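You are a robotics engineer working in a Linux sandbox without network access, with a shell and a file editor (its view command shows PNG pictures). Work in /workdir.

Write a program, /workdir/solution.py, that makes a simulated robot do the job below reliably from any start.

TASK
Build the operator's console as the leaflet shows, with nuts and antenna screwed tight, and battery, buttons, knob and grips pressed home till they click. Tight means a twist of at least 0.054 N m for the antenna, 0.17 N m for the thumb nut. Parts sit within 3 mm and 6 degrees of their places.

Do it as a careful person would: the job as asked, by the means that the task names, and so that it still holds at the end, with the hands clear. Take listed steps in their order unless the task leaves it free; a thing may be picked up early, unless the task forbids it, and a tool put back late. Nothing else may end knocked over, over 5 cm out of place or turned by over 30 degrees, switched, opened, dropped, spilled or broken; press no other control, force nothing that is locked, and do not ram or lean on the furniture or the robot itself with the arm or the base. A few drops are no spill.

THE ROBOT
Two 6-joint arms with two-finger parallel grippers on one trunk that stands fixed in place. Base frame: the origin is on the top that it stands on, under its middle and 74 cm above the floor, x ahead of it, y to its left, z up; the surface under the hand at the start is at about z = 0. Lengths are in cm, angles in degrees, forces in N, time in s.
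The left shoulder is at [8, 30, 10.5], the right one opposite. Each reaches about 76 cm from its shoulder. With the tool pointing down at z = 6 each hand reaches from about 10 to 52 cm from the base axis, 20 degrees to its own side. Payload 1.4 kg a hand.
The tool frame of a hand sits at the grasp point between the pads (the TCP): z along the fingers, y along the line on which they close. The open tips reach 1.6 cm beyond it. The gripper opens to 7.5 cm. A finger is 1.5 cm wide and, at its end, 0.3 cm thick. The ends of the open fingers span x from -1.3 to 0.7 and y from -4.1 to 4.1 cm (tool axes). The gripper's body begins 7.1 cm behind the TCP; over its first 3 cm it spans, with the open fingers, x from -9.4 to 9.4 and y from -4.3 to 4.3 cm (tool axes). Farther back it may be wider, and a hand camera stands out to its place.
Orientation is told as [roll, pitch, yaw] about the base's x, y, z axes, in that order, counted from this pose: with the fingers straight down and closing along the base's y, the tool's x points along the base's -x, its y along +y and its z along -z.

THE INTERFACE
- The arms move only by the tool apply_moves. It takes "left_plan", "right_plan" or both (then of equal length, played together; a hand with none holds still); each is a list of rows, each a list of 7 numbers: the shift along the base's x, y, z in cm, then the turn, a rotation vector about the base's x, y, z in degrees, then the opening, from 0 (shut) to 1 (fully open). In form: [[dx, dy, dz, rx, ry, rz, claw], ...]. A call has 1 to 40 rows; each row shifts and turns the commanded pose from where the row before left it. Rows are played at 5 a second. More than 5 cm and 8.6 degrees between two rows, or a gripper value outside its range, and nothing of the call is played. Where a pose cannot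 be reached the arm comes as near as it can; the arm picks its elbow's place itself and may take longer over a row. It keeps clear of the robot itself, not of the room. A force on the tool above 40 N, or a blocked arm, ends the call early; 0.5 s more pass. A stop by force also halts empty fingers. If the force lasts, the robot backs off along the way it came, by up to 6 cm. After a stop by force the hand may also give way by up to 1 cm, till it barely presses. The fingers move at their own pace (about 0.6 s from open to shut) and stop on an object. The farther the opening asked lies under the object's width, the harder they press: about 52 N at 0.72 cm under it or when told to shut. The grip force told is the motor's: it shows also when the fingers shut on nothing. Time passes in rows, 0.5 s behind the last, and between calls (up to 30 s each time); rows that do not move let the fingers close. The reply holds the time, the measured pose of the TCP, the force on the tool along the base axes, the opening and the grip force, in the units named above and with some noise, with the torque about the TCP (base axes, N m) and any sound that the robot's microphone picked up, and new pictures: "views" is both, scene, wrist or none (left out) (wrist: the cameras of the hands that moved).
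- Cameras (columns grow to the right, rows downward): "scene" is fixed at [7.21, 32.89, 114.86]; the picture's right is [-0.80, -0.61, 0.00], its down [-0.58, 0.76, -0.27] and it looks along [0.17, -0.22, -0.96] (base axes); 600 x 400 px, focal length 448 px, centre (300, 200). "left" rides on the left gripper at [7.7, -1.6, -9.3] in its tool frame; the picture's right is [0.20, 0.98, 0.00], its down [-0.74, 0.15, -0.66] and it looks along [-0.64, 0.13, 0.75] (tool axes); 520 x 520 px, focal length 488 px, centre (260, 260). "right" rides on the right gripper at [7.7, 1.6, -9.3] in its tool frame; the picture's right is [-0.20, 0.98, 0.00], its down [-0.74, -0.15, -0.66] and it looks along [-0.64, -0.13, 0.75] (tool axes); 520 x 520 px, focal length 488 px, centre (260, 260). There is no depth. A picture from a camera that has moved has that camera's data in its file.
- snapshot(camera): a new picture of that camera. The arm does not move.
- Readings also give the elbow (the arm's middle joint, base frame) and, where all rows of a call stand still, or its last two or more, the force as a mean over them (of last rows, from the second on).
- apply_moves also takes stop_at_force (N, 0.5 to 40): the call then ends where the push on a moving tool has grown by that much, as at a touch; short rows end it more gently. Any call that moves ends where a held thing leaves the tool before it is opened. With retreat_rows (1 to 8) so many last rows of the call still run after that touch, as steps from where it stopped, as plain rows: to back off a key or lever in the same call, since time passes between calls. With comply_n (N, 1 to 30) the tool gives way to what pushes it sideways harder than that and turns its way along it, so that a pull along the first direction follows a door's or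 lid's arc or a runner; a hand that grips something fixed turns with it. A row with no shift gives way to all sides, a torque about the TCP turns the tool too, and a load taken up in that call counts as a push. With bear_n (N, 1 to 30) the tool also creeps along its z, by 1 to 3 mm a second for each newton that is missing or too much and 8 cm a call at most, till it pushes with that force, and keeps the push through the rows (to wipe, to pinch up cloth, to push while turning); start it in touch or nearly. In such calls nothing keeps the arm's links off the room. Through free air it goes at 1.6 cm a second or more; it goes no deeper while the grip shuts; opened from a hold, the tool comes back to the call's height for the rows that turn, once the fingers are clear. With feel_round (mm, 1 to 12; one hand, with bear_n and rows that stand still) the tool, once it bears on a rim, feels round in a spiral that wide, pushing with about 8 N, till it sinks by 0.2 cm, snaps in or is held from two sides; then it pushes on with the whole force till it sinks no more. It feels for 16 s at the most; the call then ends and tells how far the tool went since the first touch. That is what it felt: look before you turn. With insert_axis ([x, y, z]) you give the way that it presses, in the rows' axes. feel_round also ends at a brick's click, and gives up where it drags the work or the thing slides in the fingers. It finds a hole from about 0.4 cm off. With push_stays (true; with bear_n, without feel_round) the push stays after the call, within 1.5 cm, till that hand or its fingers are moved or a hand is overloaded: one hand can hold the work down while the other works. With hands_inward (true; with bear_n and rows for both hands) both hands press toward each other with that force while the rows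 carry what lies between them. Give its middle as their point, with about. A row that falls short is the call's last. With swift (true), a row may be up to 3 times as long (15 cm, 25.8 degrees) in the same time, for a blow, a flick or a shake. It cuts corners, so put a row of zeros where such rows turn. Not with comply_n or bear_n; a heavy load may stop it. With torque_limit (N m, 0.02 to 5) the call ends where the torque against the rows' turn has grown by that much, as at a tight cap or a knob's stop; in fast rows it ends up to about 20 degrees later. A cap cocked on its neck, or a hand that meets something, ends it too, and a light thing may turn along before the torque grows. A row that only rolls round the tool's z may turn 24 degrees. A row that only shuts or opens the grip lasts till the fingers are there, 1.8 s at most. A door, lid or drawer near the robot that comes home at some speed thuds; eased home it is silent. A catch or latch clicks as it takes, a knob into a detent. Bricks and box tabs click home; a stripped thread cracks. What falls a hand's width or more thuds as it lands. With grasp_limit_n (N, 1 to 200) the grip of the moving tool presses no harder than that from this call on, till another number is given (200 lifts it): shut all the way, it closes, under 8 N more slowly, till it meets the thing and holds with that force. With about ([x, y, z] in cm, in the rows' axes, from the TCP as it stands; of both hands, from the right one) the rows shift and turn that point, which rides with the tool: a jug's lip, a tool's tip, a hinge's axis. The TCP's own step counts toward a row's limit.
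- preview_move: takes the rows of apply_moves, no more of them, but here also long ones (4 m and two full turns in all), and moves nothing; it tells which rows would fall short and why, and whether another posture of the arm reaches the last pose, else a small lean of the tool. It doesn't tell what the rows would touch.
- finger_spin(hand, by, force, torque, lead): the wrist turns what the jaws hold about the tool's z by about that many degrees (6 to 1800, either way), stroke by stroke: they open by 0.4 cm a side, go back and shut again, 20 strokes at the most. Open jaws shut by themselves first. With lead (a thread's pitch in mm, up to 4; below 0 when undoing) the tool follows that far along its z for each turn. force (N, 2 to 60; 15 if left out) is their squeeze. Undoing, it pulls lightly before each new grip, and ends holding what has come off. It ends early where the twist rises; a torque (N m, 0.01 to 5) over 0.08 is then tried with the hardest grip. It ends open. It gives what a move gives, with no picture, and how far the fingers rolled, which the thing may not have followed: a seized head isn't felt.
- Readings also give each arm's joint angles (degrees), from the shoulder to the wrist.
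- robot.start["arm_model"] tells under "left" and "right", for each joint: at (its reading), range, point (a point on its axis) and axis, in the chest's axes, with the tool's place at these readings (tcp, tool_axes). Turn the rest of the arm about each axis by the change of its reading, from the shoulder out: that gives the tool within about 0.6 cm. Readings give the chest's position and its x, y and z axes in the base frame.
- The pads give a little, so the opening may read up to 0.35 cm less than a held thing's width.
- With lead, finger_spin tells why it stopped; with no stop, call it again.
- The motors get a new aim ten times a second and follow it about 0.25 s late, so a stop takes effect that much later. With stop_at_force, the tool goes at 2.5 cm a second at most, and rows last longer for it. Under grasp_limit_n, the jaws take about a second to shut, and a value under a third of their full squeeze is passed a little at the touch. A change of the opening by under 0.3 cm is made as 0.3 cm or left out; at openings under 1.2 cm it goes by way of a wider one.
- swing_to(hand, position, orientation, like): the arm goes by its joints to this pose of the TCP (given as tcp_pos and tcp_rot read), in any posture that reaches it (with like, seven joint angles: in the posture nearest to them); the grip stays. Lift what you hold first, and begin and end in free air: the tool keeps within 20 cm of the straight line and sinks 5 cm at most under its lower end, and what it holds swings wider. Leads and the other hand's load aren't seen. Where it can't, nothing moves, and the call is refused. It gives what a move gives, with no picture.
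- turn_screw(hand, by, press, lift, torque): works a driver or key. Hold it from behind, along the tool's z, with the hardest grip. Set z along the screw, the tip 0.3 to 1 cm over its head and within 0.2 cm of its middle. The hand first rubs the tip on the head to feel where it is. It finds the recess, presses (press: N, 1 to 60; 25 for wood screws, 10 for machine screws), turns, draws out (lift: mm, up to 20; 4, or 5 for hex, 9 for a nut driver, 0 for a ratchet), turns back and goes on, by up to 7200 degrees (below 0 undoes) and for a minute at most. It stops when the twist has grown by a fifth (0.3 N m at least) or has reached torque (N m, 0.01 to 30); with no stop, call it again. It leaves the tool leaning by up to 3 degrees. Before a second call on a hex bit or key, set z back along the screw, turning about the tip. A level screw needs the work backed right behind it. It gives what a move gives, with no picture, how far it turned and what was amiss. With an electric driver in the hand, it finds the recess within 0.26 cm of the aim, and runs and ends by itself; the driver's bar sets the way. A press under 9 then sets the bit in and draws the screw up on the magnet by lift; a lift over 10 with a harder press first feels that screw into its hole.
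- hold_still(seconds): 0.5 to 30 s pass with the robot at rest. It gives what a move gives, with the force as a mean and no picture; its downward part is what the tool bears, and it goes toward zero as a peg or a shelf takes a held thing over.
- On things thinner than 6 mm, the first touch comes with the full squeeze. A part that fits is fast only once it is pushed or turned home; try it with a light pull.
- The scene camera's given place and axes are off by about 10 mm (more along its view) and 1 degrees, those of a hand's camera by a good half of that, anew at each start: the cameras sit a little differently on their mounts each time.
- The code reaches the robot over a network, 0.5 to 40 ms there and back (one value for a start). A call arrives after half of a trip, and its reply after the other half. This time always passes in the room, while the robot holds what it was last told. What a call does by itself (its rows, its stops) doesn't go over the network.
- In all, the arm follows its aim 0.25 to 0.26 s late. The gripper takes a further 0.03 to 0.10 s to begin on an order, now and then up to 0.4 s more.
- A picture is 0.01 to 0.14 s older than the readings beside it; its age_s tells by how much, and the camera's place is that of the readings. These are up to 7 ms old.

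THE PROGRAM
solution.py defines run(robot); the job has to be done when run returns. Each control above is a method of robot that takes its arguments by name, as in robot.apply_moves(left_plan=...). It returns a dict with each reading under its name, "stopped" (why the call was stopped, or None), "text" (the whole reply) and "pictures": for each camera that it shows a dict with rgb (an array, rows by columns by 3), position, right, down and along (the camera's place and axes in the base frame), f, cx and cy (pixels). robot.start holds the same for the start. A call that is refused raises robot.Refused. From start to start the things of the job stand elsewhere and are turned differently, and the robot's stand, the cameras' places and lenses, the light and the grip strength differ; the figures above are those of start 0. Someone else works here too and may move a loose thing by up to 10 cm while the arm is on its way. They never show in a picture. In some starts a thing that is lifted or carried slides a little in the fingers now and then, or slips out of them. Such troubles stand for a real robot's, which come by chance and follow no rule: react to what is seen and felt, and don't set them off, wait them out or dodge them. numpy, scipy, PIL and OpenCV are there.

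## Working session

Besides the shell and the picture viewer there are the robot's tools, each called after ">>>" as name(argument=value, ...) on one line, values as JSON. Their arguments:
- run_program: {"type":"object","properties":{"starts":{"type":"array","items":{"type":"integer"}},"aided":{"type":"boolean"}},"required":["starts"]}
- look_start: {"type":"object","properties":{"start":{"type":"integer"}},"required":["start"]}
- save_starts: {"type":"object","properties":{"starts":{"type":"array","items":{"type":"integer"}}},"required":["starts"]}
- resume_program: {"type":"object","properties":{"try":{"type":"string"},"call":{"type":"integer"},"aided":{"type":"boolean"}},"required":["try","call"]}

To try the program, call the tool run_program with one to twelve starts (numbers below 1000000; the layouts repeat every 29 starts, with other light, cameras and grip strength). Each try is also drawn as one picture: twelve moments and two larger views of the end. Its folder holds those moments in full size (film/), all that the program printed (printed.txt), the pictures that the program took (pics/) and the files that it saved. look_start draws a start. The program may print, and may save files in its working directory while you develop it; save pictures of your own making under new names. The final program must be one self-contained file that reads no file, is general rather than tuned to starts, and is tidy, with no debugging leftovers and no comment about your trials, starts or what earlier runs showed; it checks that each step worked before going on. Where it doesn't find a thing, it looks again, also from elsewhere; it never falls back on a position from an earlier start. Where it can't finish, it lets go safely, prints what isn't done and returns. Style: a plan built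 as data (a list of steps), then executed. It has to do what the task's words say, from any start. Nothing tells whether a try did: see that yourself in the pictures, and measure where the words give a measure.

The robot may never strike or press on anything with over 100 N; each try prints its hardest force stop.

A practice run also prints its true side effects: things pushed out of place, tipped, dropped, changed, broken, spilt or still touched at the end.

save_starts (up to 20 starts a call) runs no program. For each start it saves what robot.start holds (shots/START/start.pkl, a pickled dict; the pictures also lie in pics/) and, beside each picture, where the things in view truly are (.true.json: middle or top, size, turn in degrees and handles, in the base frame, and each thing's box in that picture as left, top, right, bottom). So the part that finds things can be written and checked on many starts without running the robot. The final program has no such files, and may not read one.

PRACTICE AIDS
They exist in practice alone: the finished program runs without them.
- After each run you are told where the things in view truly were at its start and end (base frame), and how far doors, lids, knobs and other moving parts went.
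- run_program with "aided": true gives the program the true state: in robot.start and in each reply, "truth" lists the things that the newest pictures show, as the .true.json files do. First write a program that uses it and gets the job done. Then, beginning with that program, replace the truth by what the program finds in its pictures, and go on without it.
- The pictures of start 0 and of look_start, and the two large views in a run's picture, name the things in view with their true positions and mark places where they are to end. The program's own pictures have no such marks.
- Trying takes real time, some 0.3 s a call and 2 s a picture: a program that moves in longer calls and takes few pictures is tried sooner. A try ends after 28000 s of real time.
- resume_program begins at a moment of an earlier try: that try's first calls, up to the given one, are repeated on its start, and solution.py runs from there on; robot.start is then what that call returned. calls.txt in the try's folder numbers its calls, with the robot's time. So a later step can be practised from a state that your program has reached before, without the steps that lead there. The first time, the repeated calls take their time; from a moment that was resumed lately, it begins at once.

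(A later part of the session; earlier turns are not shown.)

```bash
cd /workdir; cat src/f_hand.py src/h_plan.py
```

```text
NOTCH = 6.0


class Trouble(Exception):
    """Something did not go as planned; the step is taken up again from what is seen."""


class Unreachable(Trouble):
    """The robot has not gone all the way, to keep clear of itself."""


class Astray(Trouble):
    """The camera of this arm has not seen the console where it should be."""


class Arm:
    """One arm. Postures are angles of its links, as they would read without the play of the gears."""

    def __init__(self, robot, world, name):
        self.robot, self.world, self.name = robot, world, name
        self.side = 1 if name == "left" else -1
        self.chain = Chain(robot.start["arm_model"][name], np.array(robot.start["chest position"]))
        self.slots = np.arange(len(ARM_DOUBT)) + (name == "right") * len(ARM_DOUBT)
        self.gains, self.mounted = [(0.87, 0.94, 1.03)], False
        self.pinching = self.held = self.hold = self.width = self.felt = self.link = None
        self.lag, self.claw, self.clicked, self.oriented = np.zeros((2, 6)), 1.0, False, False
        self.read(robot.start)
        self.aim, self.sent = self.q.copy(), self.chain.place(self.q)

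    def read(self, reply):
        axes = Rotation.from_euler("xyz", reply[self.name + "_tcp_rot"], degrees=True).as_matrix() @ DOWN
        angles = np.array(reply[self.name + "_joint angles"])[JOINTS]
        self.q = self.chain.solve(pose(reply[self.name + "_tcp_pos"], axes), angles)[0]
        self.link = self.q if self.link is None else np.clip(self.link, self.q - PLAY, self.q + PLAY)
        self.opening, self.reply = reply[self.name + "_opening"], reply
        self.clicked |= any(sound in str(reply.get("heard")) for sound in ("snap", "click"))
        return reply

    def error(self, q):
        state = self.world.state[self.slots]
        return state[OFFSETS] + state[SLACK] + SAG * self.chain.weight(q)

    def true(self, q):
        return q + self.error(q)

    def stand(self):
        return nudge(self.world.state[self.slots[STAND]])

    def mount(self):
        return MOUNTS[self.name] @ nudge(self.world.state[self.slots[MOUNT]])

    def tool(self, q=None):
        return self.stand() @ self.chain.place(self.true(self.link if q is None else q))

    def camera(self):
        return self.tool() @ self.mount()

    def grip(self):
        """The pose of what the hand holds, in the tool's frame."""
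        return self.mount() @ pose(self.felt) @ self.hold

    def posture(self, goal, near=None):
        """The postures that bring the tool to the goals, and how far they stay from the joints' limits."""
        goal = inv(self.stand()) @ goal
        if near is None:
            away = goal[..., :2, 3] - self.chain.pivots[0, :2]
            near = np.tile([0.0, 15, 85, 65, 90, 0], away.shape[:-1] + (1,))
            near[..., 0] = -self.side * np.degrees(np.arctan2(away[..., 1], away[..., 0]))
            near[..., 5] = wrap(self.side * np.degrees(np.arctan2(-goal[..., 0, 1], goal[..., 1, 1])) + near[..., 0])
        q, miss = self.chain.solve(goal, near)
        q = wrap(q - self.error(q))
        return q, np.where(miss < 0.02, self.chain.margin(q), -10)

    def play(self, aims, **options):
        """Commands these joint angles, one for each row or more where they lie too far apart."""
        ends = np.array([self.aim, *aims, *[aims[-1]] * ("views" in options)])
        counts = np.ceil(1.08 * strides(self.chain.place(ends))).clip(1).astype(int)
        aims = np.vstack([ends[:1], *(np.linspace(a, b, count + 1)[1:] for a, b, count in zip(ends, ends[1:], counts))])
        for first in range(1, len(aims), 40):
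            rows, sent = rows_of(self.sent, self.chain.place(aims[first:first + 40]), self.claw)
            reply = self.read(self.robot.apply_moves(**{self.name + "_plan": rows}, **options))
            self.aim, self.sent = aims[first + len(rows) - 1], sent
            if reply["stopped"]:
                self.swing(self.q)
                raise Trouble(reply["stopped"])
            if "out of reach" in reply["text"]:
                note("STOPPED", [v for k, v in reply.items() if "out of reach" in k])  #dbg
                self.swing(aims[max(np.abs(aims - self.q).max(1).argmin() - 2, 0)])
                raise Unreachable("the arm cannot get there")
        return reply

    def lead(self, q, way):
        """How far the command has to lead a link that is to move this way."""
        return way * (self.chain.drag(q) + PLAY + np.where(way > 0, self.lag[0], self.lag[1]))

    def move(self, path, pace=0.8, free=True, **options):
        """Moves through postures at a share of full speed, easing in and out so that the soft joints do not swing."""
        path = np.array([self.link, *path])
        fine = np.vstack([path[:1], *(np.linspace(a, b, 9)[1:] for a, b in zip(path, path[1:]))])
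        lengths = np.maximum(strides(self.chain.place(fine)), np.abs(np.diff(fine[:, :3], axis=0)).max(1) / 9)
        marks = np.r_[0, np.cumsum(lengths + 1e-6)]
        speeds = np.convolve(np.ones(int(np.ceil(marks[-1] / pace))), np.ones(4 if free else 2))
        rows = np.array([np.interp(marks[-1] * speeds.cumsum() / speeds.sum(), marks, joint) for joint in fine.T]).T
        return self.follow(rows, free, **options)

    def follow(self, rows, free=True, **options):
        """Plays one posture a row. Joints that are to stay are left to their friction."""
        lifts = [self.load(row, PAD, -self.held.kind.weight if self.held else 0) for row in rows]
        aims, link, turned, offset, way = [], self.link, self.link, self.aim - self.link - lifts[0], np.zeros(6)
        for row in rows:
            moving = np.abs(row - link) > 0.06
            turned = np.where(moving & (np.sign(row - link) != way), link, turned)
            way, link = np.where(moving, np.sign(row - link), way), np.where(moving, row, link)
            aims.append(row + np.where(way == 0, 0.7 * offset, self.lead(row, way)))
        self.link = turned
        reply = self.play(np.add(aims, lifts), **options)
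        if free and np.abs(link - self.link).max() > 3:
            note("DRIFT", link - self.link)  #dbg
            reply = self.swing(self.aim)
            if np.abs(link - self.link).max() > 5:
                self.swing(self.q)
                raise Unreachable("the arm does not follow")
        late = way * (link - self.link) * (np.abs(link - turned) > 0.45)
        note("    late", late, "way", way.astype(int))  #dbg
        if free:
            self.lag = np.clip(self.lag + 0.25 * np.clip(late, -0.6, 0.6) * [way > 0, way < 0], -0.8, 0.8)
        return reply

    def height(self, point, q=None):
        return carry(self.tool(q), point)[2]

    def level(self):
        """The height of the held part's underside."""
        return self.height(self.grip()[:3, 3])

    def ascent(self, q, point):
        """The joints' turns that raise a point of the tool by a centimetre: the shoulder's alone, unless it is near."""
        motions = self.chain.motions(self.true(q), point)
        share = np.clip((0.85 + unit(motions[1, :3])[2]) / 0.15, 0, 1)
        way = -(1 - share) * np.eye(6)[1] / norm(motions[1, :3]) + share * np.linalg.solve(motions.T, np.eye(6)[2])
        return way / (way @ motions[:, 2])

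    def lowered(self, q, point, height):
        """The posture in which a point of the tool has been brought to this height."""
        for _ in range(4):
            q = q + np.clip(height - self.height(point, q), -3, 3) * self.ascent(q, point)
        return q

    def miss(self, goal, point, lever):
        """By how much, across and in yaw at the end of a lever, lowering the shoulder would miss the goal."""
        tool = self.tool(self.lowered(self.link, point, carry(goal, point)[2]))
        yaw = turn_of(goal[:3, :3] @ tool[:3, :3].T)[2]
        return np.r_[(carry(goal, point) - carry(tool, point))[:2], np.radians(yaw) * lever]

    def trim(self, goal, point, lever, tolerance):
        """Takes out a small miss with the wrist. A joint cannot creep, so for a short step it backs off first."""
        joints = [3, 4, 5] if lever else [3, 4]
        for _ in range(4):
            miss = self.miss(goal, point, lever)
            note("   trim", miss * 10)  #dbg
            if norm(miss) < tolerance:
                return
            motions = self.chain.motions(self.true(self.link), point)
            motions -= motions[:, 2:3] * (self.ascent(self.link, point) @ motions)
            effects = (motions[joints][:, [0, 1, 5]] * [1, 1, np.radians(lever)]).T
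            step = np.zeros(6)
            step[joints] = np.linalg.lstsq(effects, miss, rcond=0.03)[0].clip(-3, 3)
            sizes = np.abs(step[joints]) * np.linalg.norm(effects, axis=0)
            step[joints] *= sizes >= min(0.55 * tolerance, sizes.max())
            run = np.sign(step) * np.maximum(np.abs(step), 0.8)
            self.follow([self.link + step - share * run for share in (1, 1, 0.5, 0.15, 0)])

    def load(self, q, point, force):
        """How far the joints have to be commanded beyond a posture to bear down with a force."""
        return self.chain.torques(self.true(q), carry(self.chain.place(self.true(q)), point), -force * UP) / STIFFNESS

    def sink(self, point, height, force=0.0, **options):
        """Brings a point of the tool to a height with the shoulder alone, ready to bear on what it meets."""
        landing = self.lowered(self.link, point, height)
        landing[1] += self.load(landing, point, force)[1]
        count = int(abs(self.height(point) - self.height(point, landing)) / 0.3) + 2
        return self.follow(np.linspace(self.link, landing, count + 1)[1:], not force, **options)

    def settle(self, point, height, **options):
        """Lowers a point of the tool to a height in free air, again where the shoulder stuck or overshot."""
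        aim = height
        for tries in (4, 3, 2, 1, 0):
            reply = self.sink(point, aim, **options)
            error = self.height(point) - height
            note("   settle", error)  #dbg
            if abs(error) < (0.18 if tries else 0.4):
                return reply
            aim = np.clip(aim - 0.6 * error, height - 0.6, height + 0.6)
            if error < 0:
                self.sink(point, height + 1)
        raise Trouble("the hand does not get down")

    def push(self, depth, force, upright=False):
        """Takes the held part straight down by depth, setting it upright if asked, and bears on it ever harder."""
        part = pose(-depth * UP) @ self.tool() @ self.grip()
        q = self.posture((pose(part[:3, 3], yaw=yaw_of(part)) if upright else part) @ inv(self.grip()), self.link)[0]
        load = self.load(q, self.grip()[:3, 3], force)
        load += np.clip(q - self.link + load, -1, 1) * self.chain.drag(q)
        if depth > 0.5:
            self.follow(np.linspace(self.link, q, int(depth / 0.35) + 3)[1:], False)
        return self.play(np.linspace(self.aim, q + load, int(force / 6) + 3)[1:])

    def wiggle(self, lever):
        """Rubs the held part round in growing circles, bearing on as before; tells whether it has dropped in.

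        A long part swings about its two ends in turn, which lie at the length of lever from its middle.
        """
        centre, start, phases = self.aim, self.tool() @ self.grip(), np.linspace(0, 2 * np.pi, 15)[1:]
        turns = np.linalg.inv(self.chain.motions(centre, self.grip()[:3, 3]))
        for count in range(11):
            x, y = (0.45 + 0.08 * count) * np.array([np.sin(phases), np.cos(phases)])
            yaws = (-1) ** count * np.degrees(y / lever) if lever > 4 else 0 * y
            self.play(centre + np.c_[np.c_[x, y] @ start[:2, :2].T, np.zeros((len(y), 3)), yaws] @ turns)
            shift = (self.tool() @ self.grip() - start)[:3, 3]
            note("   wiggle", count, shift)  #dbg
            if shift[2] < -0.25 or norm(shift[:2]) > 0.5:
                break
        self.play([centre])
        return shift[2] < -0.25

    def orbit(self, tool, axis, way):
        """The postures of a tool that turns one way about an upright axis, as far as it can."""
        yaws = way * np.arange(0, 241, NOTCH)
        near = self.link + self.side * np.outer(yaws, np.eye(6)[5])
        postures, margins = self.posture(np.array([pose(axis, yaw=yaw) @ pose(-axis) @ tool for yaw in yaws]), near)
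        usable = ((margins[1:] > 3) | (np.diff(margins) > 0)) & (np.abs(np.diff(postures, axis=0)).max(1) < 2 * NOTCH)
        return postures[:1 + np.append(usable, False).argmin()]

    def relax(self, **options):
        return self.play(np.linspace(self.aim, self.q, 4)[1:], **options)

    def swing(self, q):
        """Commands a posture outright, which makes the commanded pose known again after a stop."""
        frame = self.chain.place(q)
        angles = Rotation.from_matrix(frame[:3, :3] @ DOWN).as_euler("xyz", degrees=True)
        try:
            self.read(self.robot.swing_to(hand=self.name, position=frame[:3, 3].tolist(), orientation=angles.tolist(),
                                          like=np.insert(q, 2, 0).tolist()))
        except self.robot.Refused as refusal:
            note("REFUSED", refusal)  #dbg
            q = self.q
        self.aim, self.sent = q, self.chain.place(q)
        return {**self.reply, "pictures": {}}

    def spread(self, opening):
        self.claw, self.pinching = float(np.clip(opening / WIDEST, 0, 1)), None
        return self.play([self.aim], grasp_limit_n=200)

    def pinch(self, thing):
        self.claw, self.pinching = 0.0, thing
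        self.play([self.aim], grasp_limit_n=7 if thing.kind.soft else 200)
        if thing.kind.soft:
            self.play([self.aim] * 3)


def rows_of(frame, goals, claw):
    """The rows from a pose through the goals, in hundredths as the robot takes them, and the pose that they lead to."""
    rows = []
    for goal in goals:
        row = np.r_[goal[:3, 3] - frame[:3, 3], turn_of(goal[:3, :3] @ frame[:3, :3].T)].round(2) + 0.0
        frame = pose(frame[:3, 3] + row[:3], turn(row[3:]) @ frame[:3, :3])
        rows.append([*row.tolist(), float(min(claw, 1))])
    return rows, frame


def strides(frames):
    """The steps between poses, in units of the longest row."""
    shifts = np.linalg.norm(np.diff(frames[:, :3, 3], axis=0), axis=1)
    turns = np.degrees(np.arccos(np.clip(((frames[1:, :3, :3] * frames[:-1, :3, :3]).sum((1, 2)) - 1) / 2, -1, 1)))
    return np.maximum(shifts / 5, turns / 8.6)
# ----------------------------------------------------------------------------------------------
# The plan, in the leaflet's order
# ----------------------------------------------------------------------------------------------

# A part goes onto a base at a place in the console; its underside first meets that at entry and ends at seat.
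# A wide part has to pass other things closely before that, from the height gate on.
Step = namedtuple("Step", "part base place entry seat action gate", defaults=[0.0])

PLAN = [
    *[Step("joystick module", "case", at, POCKET, FLOOR, "lay") for at in STICKS],
    Step("radio module", "case", RADIO, POCKET, FLOOR, "lay"),
    Step("battery", "case", BATTERY, POCKET, FLOOR, "press"),
    Step("circuit board", "case", (0, 0), 2.1, STANDOFF, "lay", RIM),
    Step("face panel", "case", (0, 0), STUD, RIM, "lay", STICK),
    *[Step("thumb nut", "case", at, STUD, FACE, "screw") for at in STUDS],
    Step("antenna", "radio module", RADIO, STEM, 4.5, "screw"),
    *[Step(name + " button", "circuit board", at, STEM, 4.6, "press") for name, (_, at) in KEYS.items()],
    Step("stop button", "circuit board", STOP, STEM, 4.6, "press"),
    Step("dial knob", "circuit board", DIAL, STEM, 4.5, "press"),
    *[Step("dust boot", "joystick module", at, STICK, FACE, "lay") for at in STICKS],
    *[Step("ball grip", "joystick module", at, STICK, 7.0, "press") for at in STICKS],
]


# ----------------------------------------------------------------------------------------------
# Choosing a hand and a grip, and a place to set a part down where no single grip will do
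# ----------------------------------------------------------------------------------------------

LEANS = np.array([0, 8, -8, 16, -16, 25, -25, 35, -35, 45, -45])
LEAN_COST = {"lay": 0.08, "press": 0.25, "screw": 1e3}
RELAY_COST = 9.0
GAPES, LET_GO = (1.8, 1.0), 0.8
Grip = namedtuple("Grip", "arm tool width opening")


def grips_of(kind):
    """Poses of the tool on a part, and the part's width there, as (like turns, unlike turns, leans) arrays."""
    yaws = np.arange(0, 360, 90 if kind.period else 15).reshape(-1, max(kind.period // 90, 1))
    levels = np.maximum(kind.level, 0.8 + 0.5 * np.sin(np.radians(np.abs(LEANS))))
    tools = np.array([[pose(UP * level, turn([0, 0, yaw]) @ turn([0, -lean, 0]) @ DOWN) @ pose(-PAD)
                       for lean, level in zip(LEANS, levels)] for yaw in yaws.ravel()]).reshape(*yaws.shape, -1, 4, 4)
    widths = np.array(kind.widths)[yaws // 90 % len(kind.widths)]
    return tools, np.broadcast_to(widths[..., None], tools.shape[:3])


def rate(room, tools, openings, rise, spare=0.12):
    """The costs of working at these poses of the tool, coming straight down from rise above them."""
    arm, flat = room.arm, tools.reshape(-1, 4, 4)
    openings, costs = np.broadcast_to(openings, tools.shape[:-2]).ravel(), np.full(len(flat), np.inf)
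    postures, margins = arm.posture(flat)
    least = 1.5 + 12 * spare
    usable = np.flatnonzero(margins > least)
    if len(usable):
        margins[usable] = np.minimum(margins[usable], arm.posture(pose(UP * rise) @ flat[usable], postures[usable])[1])
        usable = usable[margins[usable] > least]
    for opening in np.unique(openings[usable]):
        chosen = usable[openings[usable] == opening]
        balls = room.balls(postures[chosen], hand_cloud(opening))
        shifts = [np.pad(room.retreat(flat[chosen], height), ((0, 0), (0, 1)))[:, None] for height in (0, 1.5, 4)]
        gaps = np.min([room.gaps(balls + shift, table=False).min(1) for shift in shifts], axis=0)
        sight = np.degrees(np.arccos(-(flat[chosen] @ arm.mount())[:, 2, 2]))
        cost = 25 / margins[chosen] + 8 * (1 - gaps).clip(0) ** 2 + (sight - 45).clip(0) / 5
        costs[chosen] = np.where(np.minimum(gaps, (balls[..., 2] - balls[..., 3]).min(1)) > spare, cost, np.inf)
    return costs.reshape(tools.shape[:-2])


def free_places(room, kind, arms, near):
    """Free places on the table for a thing, those first that suit these arms."""
    frames = np.array([pose([x, y, 0], yaw=yaw) for x in range(13, 50, 2) for y in range(-48, 49, 2)
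                       for yaw in range(0, kind.period or 1, 30)])
    spots = frames[:, :2, 3]
    strain = sum(((np.linalg.norm(spots - arm.chain.pivots[0, :2], axis=1) - 33) / 6) ** 2 for arm in arms)
    strain += np.linalg.norm(spots - near, axis=1) / 20
    length, width = kind.shape.corners[:, :2, None].max(0)
    cloud = np.array([(*x, *y, 0.3) for x in between(-length, length, 2) for y in between(-width, width, 2)])
    chosen = []
    for frame in frames[strain.argsort()]:
        if all(norm(frame[:2, 3] - other[:2, 3]) > 3.5 or abs(yaw_of(inv(frame) @ other)) > 20 for other in chosen):
            gap = room.gaps(np.c_[carry(frame, cloud), np.zeros(len(cloud))], table=False).min()
            if gap > (1.6 if kind.shape.size > 10 else 2.2):
                chosen.append(frame)
                yield frame


class Planner:
    """The cheapest way for a loose thing to a seat: its cost, the grip and, if it needs one, a relay on the table."""

    def __init__(self, rooms, thing, seat, step, gape):
        self.rooms, self.thing, self.gape, self.asked, kind = rooms, thing, gape, set(), thing.kind
        self.tools, self.widths = grips_of(kind)
        self.frame = rooms[0].arm.world.frame(thing)
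        rise = max(step.entry + 1, step.gate) - step.seat
        drops = np.array([rate(room, seat @ self.tools, self.widths + LET_GO, rise) for room in rooms])
        self.drops = drops.min(1) + LEAN_COST[step.action] * np.abs(LEANS)
        if kind.tight:
            self.drops += drops.min(1) + 90 / np.isfinite(drops).sum(1).clip(1) - 6
        self.picks = self.takes(self.tools)
        self.cost, self.grip = self.pair(self.picks, self.drops, self.tools, True)
        self.relay = None
        if self.cost > self.drops.min() + RELAY_COST + 3:
            self.seek_relay(*self.awkward_picks())

    def on_table(self, frame, tools):
        return np.array([rate(room, frame @ tools, self.widths + self.gape, 1.5) for room in self.rooms])

    def takes(self, tools):
        """The costs of taking the thing where it is; grips like those that have failed cost more."""
        costs = self.on_table(self.frame, tools)
        for side, axes in self.thing.failures:
            costs[side] += 5 * (((self.frame @ tools)[..., :3, :3] * axes).sum((-1, -2)) > 2.85)
        return costs

    def awkward_picks(self):
        """Where the hand has no room to take a thing squarely, it tilts across its jaws."""
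        anywhere = np.zeros(self.drops.shape)
        choices = [(self.pair(self.picks, anywhere, self.tools, True)[0], self.picks, self.tools)]
        for tilt in (9, -9, 16, -16) if choices[0][0] > 7 else ():
            tools = pose(UP * 0.025 * abs(tilt)) @ self.tools @ pose(PAD, turn([tilt, 0, 0])) @ pose(-PAD)
            picks = self.takes(tools) + 3 + 0.25 * abs(tilt)
            choices.append((self.pair(picks, anywhere, tools, True)[0], picks, tools))
        return min(choices, key=lambda choice: choice[0])[1:]

    def pair(self, picks, drops, tools, ask=False):
        """The best grip for both ends of a carry. The robot may be asked whether its body leaves room for it."""
        while True:
            totals = picks + drops[:, None] + 0.03 * np.abs(LEANS)
            best = np.unravel_index(totals.argmin(), totals.shape)
            room, tool, width = self.rooms[best[0]], tools[best[1:]], self.widths[best[1:]]
            if not ask or np.isinf(totals[best]) or (room, tool.tobytes()) in self.asked:
                return totals[best], Grip(room.arm, tool, width, width + self.gape)
            self.asked.add((room, tool.tobytes()))
            picks[best] += room.risk(self.frame @ tool, width + self.gape)

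    def seek_relay(self, picks, tools):
        least = picks.min() + self.drops.min() + RELAY_COST
        arms = [self.rooms[costs.reshape(2, -1).min(1).argmin()].arm for costs in (picks, self.drops)]
        places = free_places(self.rooms[0], self.thing.kind, arms, self.frame[:2, 3])
        for count, frame in zip(range(60 if np.isfinite(least) else 0), places):
            there = self.on_table(frame, self.tools)
            first, grip = self.pair(picks, there.min(1), tools, True)
            cost = first + self.pair(there, self.drops, self.tools)[0] + RELAY_COST - 4
            if cost < self.cost:
                self.cost, self.grip, self.relay = cost, grip, frame
            if self.cost < least + 0.3 * count:
                return
```

```bash
cd /workdir; cat src/b_parts.py src/g_paths.py
```

```text
# ----------------------------------------------------------------------------------------------
# The things on the table. The console's axes: x to the operator's right, y to the back, z up
# ----------------------------------------------------------------------------------------------

TABLE, SHADE, HOLE = (85, 112, 132), (44, 58, 70), (12, 12, 12)
BLACK, RUBBER, WHITE, PAPER = (29, 31, 32), (58, 63, 64), (150, 154, 152), (160, 163, 160)
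GREY, LIP, BEIGE, STEEL, TIN = (102, 104, 102), (126, 128, 127), (133, 133, 122), (100, 118, 130), (118, 117, 110)
GREEN, YELLOW, BLUE, RED, ORANGE = (26, 82, 44), (152, 122, 20), (27, 62, 122), (128, 32, 29), (140, 65, 23)
BRASS, KNURL, RESIN, SCREEN, LIME = (114, 86, 19), (76, 76, 42), (17, 46, 26), (79, 93, 77), (115, 142, 12)

FLOOR, STANDOFF, POCKET, RIM, FACE, STEM, STUD, STICK = 0.7, 1.2, 1.5, 4.0, 4.4, 5.3, 5.4, 7.9
STICKS = [(-8.0, -4.0), (8.0, -4.0)]
STUDS = [(-10.8, 0.6), (10.8, 0.6)]
PINS = [(4.2, 1.8), (-4.2, -1.5)]
KEYS = {"green": (GREEN, (-4.05, -4.3)), "yellow": (YELLOW, (-1.35, -4.3)),
        "blue": (BLUE, (1.35, -4.3)), "white": (WHITE, (4.05, -4.3))}
BATTERY, RADIO, DIAL, STOP = (-8.0, 4.2), (7.8, 4.4), (-2.8, 4.5), (2.6, 4.4)
PAINT = 0.004


def ring(colour, outer, inner, middle, z, at):
    return [rod(colour, outer, z, z + PAINT, at), rod(middle, inner, z, z + 2 * PAINT, at)]


def peg(colour, radius, z0, z1, at=(0, 0)):
    return lathe(colour, (radius, z0), (radius, z1 - 0.19), (radius - 0.09, z1), at=at)


def pocket(length, width, at):
    solids = []
    for side in range(4):
        span, breadth = (width, length) if side % 2 else (length, width)
        foot, top = (oblong(0.167, breadth + 0.11) + [span / 2 + gap, 0] for gap in (0.175, 0.27))
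        wall = [stack(GREY, [foot, top], [FLOOR, POCKET]), stack(LIP, [top, top], [POCKET, POCKET + PAINT])]
        solids += moved(wall, pose([*at, 0], yaw=90 * side))
    return solids


def case_solids():
    outer, inner = oblong(25, 15, 0.8), oblong(24.2, 14.2)
    corners = (outer[2::6] + outer[3::6]) / 2
    solids = [block(GREY, 24.2, 14.2, 0, FLOOR)]
    for side in range(4):
        after = (side + 1) % 4
        wall = [corners[side], *np.roll(outer, -6 * side, 0)[3:9], corners[after], inner[after], inner[side]]
        solids.append(stack(BEIGE, [wall, wall], [0, RIM]))
    for at in STICKS:
        solids += pocket(3.4, 3.4, at)
    solids += pocket(3.6, 2.8, RADIO) + pocket(4.4, 2.8, BATTERY)
    solids.append(block(RED, 0.87, 2.55, FLOOR, FLOOR + 0.04, (-9.59, 4.2)))
    solids += [rod(LIP, 0.38, FLOOR, STANDOFF, (x, y)) for x in (-4.2, 4.2) for y in (-5.4, 5.4)]
    solids += [rod(LIP, 0.47, FLOOR, STANDOFF, at) for at in PINS]
    for at in STUDS:
        solids += [rod(GREY, 0.63, FLOOR, RIM, at), rod(WHITE, 0.29, RIM, STUD, at)]
    return solids + moved([block(ORANGE, 20, 1.36, 0, PAINT, (0, 2.11))], pose([0, -7.5, 0], turn([90, 0, 0])))


def board_solids():
    solids = [block(RESIN, 10.4, 12.2, 0, 0.2), block(BLACK, 2.2, 1.95, 0.2, 1.4)]
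    solids += [block(WHITE, 0.23, 2.0, 0.2, 2.0, (0.44 * fin - 1.1, 0)) for fin in range(6)]
    for at in PINS:
        solids += ring(BRASS, 0.54, 0.34, SHADE, 0.2, at)
    for at in [at for _, at in KEYS.values()] + [DIAL, STOP]:
        size = 1.97 if at == STOP else 1.36
        solids += [block(BLACK, size, size, 0.2, 2.16, at), peg(STEEL if at == DIAL else WHITE, 0.3, 2.16, 4.1, at)]
    return solids


def panel_solids():
    solids = [block(BLACK, 25, 15, 0, 0.4, corner=0.8), block(BLACK, 5.55, 2.38, 0.4, 1.81),
              block(SCREEN, 4.83, 1.67, 1.81, 1.81 + PAINT), rod(SHADE, 0.62, 0.4, 0.4 + PAINT, RADIO)]
    for colour, at in KEYS.values():
        solids += ring(colour, 1.228, 0.955, BLACK, 0.4, at)
    solids += ring(WHITE, 1.56, 1.38, BLACK, 0.4, DIAL) + ring(YELLOW, 2.236, 0.836, BLACK, 0.4, STOP)
    solids += [rod(SHADE, 1.03, 0.4, 0.4 + PAINT, at) for at in STICKS]
    return solids + [rod(HOLE, 0.335, 0.4, 0.4 + PAINT, at) for at in STUDS]


def leaflet_solids():
    sheet = [block(PAPER, 42, 29.7, -0.3, 0, (0, 14.85)), block(BLACK, 11.2, 7.9, 0, PAINT, (12, 5.1))]
    return moved(sheet, pose([0, 0, 0.5], turn([58, 0, 0])))


class Kind:
    """A sort of thing: its looks, the turn after which it looks the same, and how it is gripped.

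    level is the height at which the pads take it; widths are its sizes there along its y and x.
    A thing that is only in the way has a vague shape and a bulk for the hand to keep clear of.
    A soft thing gives in the grip and is held gently.
    tight is the twist (N m) to which a thing has to be screwed; weight (N) is told where it matters to the arm.
    """

    def __init__(self, name, solids, period=0, level=None, widths=(), count=1, bulk=None, soft=False, tight=0.0,
                 weight=0.0):
        self.name, self.shape, self.period, self.count = name, Shape(solids), period, count
        self.level, self.widths, self.soft, self.tight, self.weight = level, widths, soft, tight, weight
        self.lever = min(self.shape.size / 2.7, 11) if period else 0.0
        self.vague = bulk is not None
        self.bulk = bulk or [solid for solid in solids if np.ptp(solid[0].reshape(-1, 3), axis=0).min() > 0.1]
        self.palette = np.unique(self.shape.colours, axis=0)

    def pinched(self, opening):
        """Its shape between the fingers."""
        share = np.clip((opening + 0.1) / self.widths[0], 0.5, 1)
        return Shape(moved(self.shape.solids, np.diag([1, share, 1, 1]))) if self.soft else self.shape


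KINDS = {kind.name: kind for kind in [
    Kind("case", case_solids(), 360),
    Kind("leaflet", leaflet_solids(), 360,
         bulk=[block(PAPER, 43, 18 - y, 0, 3 + 1.75 * y, (0, 8.7 + y / 2)) for y in np.arange(0, 15, 1.5)]),
    Kind("ball in its dish", [lathe(LIME, *dome(3.3, 4.0, 3.3, -48))],
         bulk=[rod(BLACK, 7.4, 0, 2.7), rod(LIME, 3.7, 0, 7.7)]),
    Kind("face panel", panel_solids(), 360, 1.15, (2.38, 5.55), weight=2.4),
    Kind("circuit board", board_solids(), 360, 1.25, (2.0, 2.43), weight=0.6),
    Kind("joystick module", [block(BLACK, 3.4, 3.4, 0, 2.3), lathe(WHITE, (1.22, 2.3), (1.08, 2.85)),
                             peg(STEEL, 0.3, 2.85, 7.2)], 90, 1.85, (3.4, 3.4), count=2),
    Kind("radio module", [block(RESIN, 3.6, 2.8, 0, 0.42), block(STEEL, 3.59, 2.79, 0.42, 2.15),
                          block(TIN, 3.59, 2.79, 2.15, 2.15 + PAINT), rod(BRASS, 0.405, 2.15, 4.0),
                          peg(BRASS, 0.32, 4.0, 4.6)], 180, 1.68, (2.8, 3.6)),
    Kind("battery", [block(BLUE, 4.4, 2.8, 0, 2.35), block(RED, 1.04, 2.8, 2.35, 2.35 + PAINT, (-1.68, 0))]
         + [block(WHITE, *bar, 2.35, 2.35 + 2 * PAINT, (-1.7, 0)) for bar in ((0.75, 0.26), (0.26, 0.75))],
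         360, 1.85, (2.8, 4.4)),
    Kind("antenna", [rod(KNURL, 0.7, 0, 1.79), lathe(BLACK, (0.58, 1.79), (0.485, 5.9), (0.29, 6.2))],
         level=1.2, widths=(1.4,), tight=0.054),
    Kind("dust boot", [rod((44, 48, 51), 1.7, 0, 0.79), rod((55, 59, 62), 1.255, 0.79, 1.31),
                       rod((70, 74, 76), 0.8, 1.31, 1.83), rod(HOLE, 0.33, 1.83, 1.83 + PAINT)],
         level=0.8, widths=(3.4,), count=2, soft=True),
    Kind("stop button", [rod((60, 14, 14), 0.9, 0, 1.02),
                         lathe(RED, (1.59, 1.02), (1.59, 1.86), (1.27, 2.16), (0.87, 2.42), (0.4, 2.58))],
         level=1.3, widths=(3.2,)),
    Kind("ball grip", [lathe(ORANGE, (0.82, 0), *dome(1.34, 1.38, 1.36, -32))], level=0.95, widths=(2.7,), count=2),
    Kind("dial knob", [lathe(STEEL, (1.1, 0), (0.995, 1.8)), rod(TIN, 0.987, 1.8, 1.8 + PAINT)],
         level=1.1, widths=(2.2,)),
    Kind("thumb nut", [rod(KNURL, 0.62, 0, 0.4), rod(KNURL, 1.08, 0.4, 1.5), *ring(BRASS, 1.08, 0.313, HOLE, 1.5, (0, 0))],
         level=1.05, widths=(2.2,), count=2, tight=0.17),
    *[Kind(name + " button", [lathe(colour, (0.9, 0), (0.84, 1.39))], level=1.0, widths=(1.8,))
      for name, (colour, _) in KEYS.items()]]}

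# One finger in the tool's frame, ring by ring from the tip, when the gripper is shut.
FINGER = np.array([[[0.63, 0.0, 1.6], [-0.41, 0.0, 1.55], [-0.16, 0.15, 1.55], [0.695, 0.27, 1.61]],
                   [[0.724, 0.0, 0.1], [-1.59, 0.0, 0.26], [-1.34, 0.15, 0.26], [0.7, 0.75, -1.08]],
                   [[0.647, 0.126, -2.0], [-2.61, 0.07, -0.85], [-2.36, 0.22, -0.85], [0.728, 1.1, -2.0]],
                   [[0.847, 0.385, -5.9], [-5.13, 0.24, -3.64], [-4.88, 0.39, -3.64], [0.69, 2.42, -5.09]],
                   [[0.7, 0.6, -7.5], [-9.4, 0.4, -5.0], [-9.2, 1.0, -5.0], [0.18, 2.44, -7.5]]])
PAD = np.array([0.0, 0.0, 1.0])
WIDEST = 7.5


def fingers(opening):
    return Shape([(((FINGER + [0, opening / 2, 0]) * [1, side, 1])[first:first + 2], BLACK)
                  for side in (1, -1) for first in range(4)])
# ----------------------------------------------------------------------------------------------
# Room to move: the hand as a cloud of balls, everything else as upright boxes with round corners
# ----------------------------------------------------------------------------------------------

PARK = np.array([0.0, -38.0, 112.0, 82.0, 90.0, 0.0])
CRUISE = 8.5
TRUNK = [[0, 0, 0, 5.5, 5.5, 5.5, -1, 13], [0, 0, 0, 4, 4, 4, -1, 200],
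         *([6, y, 0, 3.4, 10.2, 1, -1, 2] for y in (-30, 30)), *([6, y, 0, 4, 4, 4, -1, 15] for y in (-30, 30))]
FEET = np.array([[6, 30], [6, -30], [0, 0]])


def feet_near(frame):
    """The ways from a pose to those feet of the arms and the trunk that a hand there might meet."""
    return [way for way in FEET - frame[:2, 3] if norm(way) < 20]


def between(a, b, spacing):
    return np.linspace(a, b, int(np.linalg.norm(np.subtract(b, a), axis=-1).max() / spacing) + 2)


def finger_cloud():
    rings = np.vstack([between(a, b, 0.9)[:-1] for a, b in zip(FINGER, FINGER[1:])])
    return np.vstack([between(ring[a], ring[b], 0.7) for ring in rings for a, b in ((0, 1), (3, 2))])


def body_cloud():
    under = [(x, y, -7.9, 0.8) for x in np.linspace(-8.7, 8.7, 14) for y in np.linspace(-3.7, 3.7, 7)]
    sides = [(x, y, -10.5, 2.3) for x in np.linspace(-7.6, 7.9, 6) for y in (-2.5, 2.5)]
    return np.array(under + sides + [(-4.4, 0, -14, 5.5)])


FINGER_CLOUD, BODY_CLOUD = finger_cloud(), body_cloud()


def hand_cloud(opening):
    one = np.c_[FINGER_CLOUD + [0, opening / 2, 0], np.zeros(len(FINGER_CLOUD))]
    return np.vstack([one, one * [1, -1, 1, 1], BODY_CLOUD])


def part_cloud(kind, frame):
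    """The sides and the underside of a part."""
    points = []
    for rings, _ in kind.bulk:
        rings = rings[:, ::2] if rings.shape[1] > 12 and np.ptp(rings[0], axis=0).max() < 5 else rings
        lines = [*zip(rings[0], rings[-1]), *zip(rings[0], np.roll(rings[0], 1, 0)), *zip(rings[0], rings[0, ::-1])]
        points += [between(a, b, 1.0) for a, b in lines]
    points = np.unique((np.vstack(points) / 0.3).round(), axis=0) * 0.3
    return np.c_[carry(frame, points), np.zeros(len(points))]


def boxes_of(kind, ground, rest):
    """Rows of x, y, yaw, half length, half width, corner radius, bottom and top."""
    rows = []
    for rings, _ in kind.bulk:
        points = carry(rest, rings.reshape(-1, 3))
        low, high = points.min(0), points.max(0)
        half, middle = (high - low)[:2] / 2, (high + low) / 2
        corner = (half.sum() - np.abs(points - middle)[:, :2].sum(1).max()) / (2 - np.sqrt(2))
        rows.append([*carry(ground, middle)[:2], yaw_of(ground), *half, min(corner, *half), -1, high[2]])
    return rows


class Room:
    """What an arm has to keep clear of."""

    def __init__(self, arm, wall, but=None):
        self.arm, world = arm, arm.world
        self.boxes = [*TRUNK, [0, wall + 50, 0, 200, 50, 0, -1, 200], [8, -30 * arm.side, 0, 22, 7, 5, 14, 50]]
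        for thing in world.things:
            if thing.known and thing is not but:
                self.boxes += boxes_of(thing.kind, world.ground(thing), thing.rest)

    def gaps(self, balls, table=True, boxes=None):
        """How far each ball (x, y, z, radius) stays from everything, up to 3 cm."""
        flat = balls.reshape(-1, 4).astype(np.float32)
        x, y, z, radius = np.ascontiguousarray(flat.T)
        gaps = np.minimum(z - radius, 3) if table else np.full(len(z), 3.0)
        low, high = (flat[:, :3] - flat[:, 3:]).min(0) - 3, (flat[:, :3] + flat[:, 3:]).max(0) + 3
        for cx, cy, yaw, length, width, corner, bottom, top in boxes or self.boxes:
            cos, sin = np.cos(np.radians(yaw)), np.sin(np.radians(yaw))
            dx, dy = abs(cos) * length + abs(sin) * width, abs(sin) * length + abs(cos) * width
            if cx + dx < low[0] or cx - dx > high[0] or cy + dy < low[1] or cy - dy > high[1] or top < low[2]:
                continue
            near = np.flatnonzero((np.abs(x - cx) - radius < dx + 3) & (np.abs(y - cy) - radius < dy + 3)
                                  & (z - radius < top + 3))
            u = np.abs((x[near] - cx) * cos + (y[near] - cy) * sin) - length + corner
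            v = np.abs((y[near] - cy) * cos - (x[near] - cx) * sin) - width + corner
            side = np.hypot(u.clip(0), v.clip(0)) + np.maximum(u, v).clip(None, 0) - corner
            over = np.maximum(z[near] - top, bottom - z[near])
            gap = np.hypot(side.clip(0), over.clip(0)) + np.maximum(side, over).clip(None, 0)
            gaps[near] = np.minimum(gaps[near], gap - radius[near])
        return gaps.reshape(balls.shape[:-1])

    def balls(self, postures, cloud):
        tool, pivots, _ = self.arm.chain.links(self.arm.true(postures))
        tool, pivots = self.arm.stand() @ tool, carry(self.arm.stand(), pivots)
        points = cloud[:, :3] @ tool[:, :3, :3].swapaxes(1, 2) + tool[:, None, :3, 3]
        points = np.concatenate([points, pivots[:, 2:5], (pivots[:, 2:3] + pivots[:, 3:4]) / 2], 1)
        radii = np.broadcast_to(np.r_[cloud[:, 3], 6, 5, 4.5, 5][:, None], points.shape[:2] + (1,))
        return np.concatenate([points, radii], 2)

    def clearance(self, postures, cloud, table=True):
        return self.gaps(self.balls(postures, cloud), table).min(1) if len(postures) else np.zeros(0)

    def retreat(self, tools, rise):
        """The shifts that take tools up by rise and, close to the arm's foot, away from that between the jaws."""
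        away = (tools[..., :3, 3] - self.arm.chain.pivots[0]) * [1, 1, 0]
        free = unit(np.cross(tools[..., :3, 1], UP))
        run = np.clip(17 - np.linalg.norm(away, axis=-1, keepdims=True), 0, max(rise - 1.5, 0))
        return UP * rise + run * free * (free * unit(away)).sum(-1, keepdims=True)

    def permits(self, tool, opening):
        """Asks the robot whether it finds the way down to a pose clear of its own body."""
        arm = self.arm
        down = self.column(arm.posture(tool)[0], 7)[::-1]
        frames = arm.chain.place(np.vstack([np.linspace(arm.aim, down[0], 9)[1:-1], down]))
        rows = rows_of(arm.sent, frames, opening / WIDEST)[0]
        return "fall short" not in arm.robot.preview_move(**{arm.name + "_plan": rows})["text"]

    def risk(self, tool, opening):
        """What it costs that the hand comes close to the robot's own body at a pose."""
        cost = np.inf
        for spare, price in ((0.4, 4.0), (1.3, 0.0)):
            if not all(self.permits(pose([*spare * unit(way), -0.2]) @ tool, opening) for way in feet_near(tool)):
                break
            cost = price
        return cost

    def column(self, q, height):
        """Postures above q, a centimetre apart; where the wrist is at its end the tool tips over."""
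        arm, count = self.arm, int(np.ceil(max(height, 0.01)))
        tool = arm.tool(q)
        goals = np.array([pose(self.retreat(tool, rise)) @ tool for rise in np.linspace(0, height, count + 1)])
        postures, margins = arm.posture(goals, q)
        postures[0] = q
        for number in range(1, count + 1):
            if margins[number] < 2 or np.abs(postures[number] - postures[number - 1]).max() > 9:
                postures[number], margins[number + 1:] = postures[number - 1], 0
                slopes = arm.chain.motions(postures[number], PAD)[:3, :3]
                shift = goals[number, :3, 3] - goals[number - 1, :3, 3]
                postures[number, :3] += np.linalg.solve(slopes @ slopes.T + 3e-4 * np.eye(3), slopes @ shift)
        return postures

    def route(self, start, goal, cloud, level=0.0):
        """A way up, across and down again, as low as it can be but not under level; None if there is none."""
        lows = [(ball[:, 2] - ball[:, 3]).min() for ball in self.balls(np.array([start, goal]), cloud)]
        for top in np.arange(max(level, min(lows)), max(22, min(lows) + 1), 1.5):
            up, down = self.column(start, max(top - lows[0], 0)), self.column(goal, max(top - lows[1], 0))
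            count = int(4 * strides(self.arm.chain.place(np.linspace(up[-1], down[-1], 6))).sum()) + 2
            across = np.linspace(up[-1], down[-1], min(count, 60))
            balls = self.balls(across, cloud)
            if (balls[..., 2] - balls[..., 3]).min() > level - 0.5 and self.gaps(balls).min() > 1.2:
                return [*up[1:], *down[::-1]]
        return None

    def viewpoint(self, spot, distance):
        """A posture from which the hand's camera looks down on a spot as steeply as it can."""
        arm = self.arm
        views = [(slant, turn([0, 0, bearing]) @ turn([0, slant, 0]) @ turn([0, 0, roll]) @ DOWN)
                 for slant in (0, 12, 24, 36) for bearing in range(0, 360 if slant else 1, 45)
                 for roll in range(0, 360, 30)]
        cameras = np.array([pose(spot - axes @ [0, -0.08 * distance, distance], axes) for _, axes in views])
        postures, margins = arm.posture(cameras @ inv(arm.mount()))
        costs = np.array([slant for slant, _ in views]) + 0.08 * np.abs(postures - arm.link).max(1)
        usable = np.flatnonzero(margins > 4)
        balls = self.balls(postures[usable], hand_cloud(WIDEST)[::3]) if len(usable) else np.zeros((0, 1, 4))
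        usable = usable[(self.gaps(balls).min(1) > 2.9) & (balls[..., 2].min(1) > CRUISE)] if len(usable) else usable
        return postures[usable[costs[usable].argmin()]] if len(usable) else None
```

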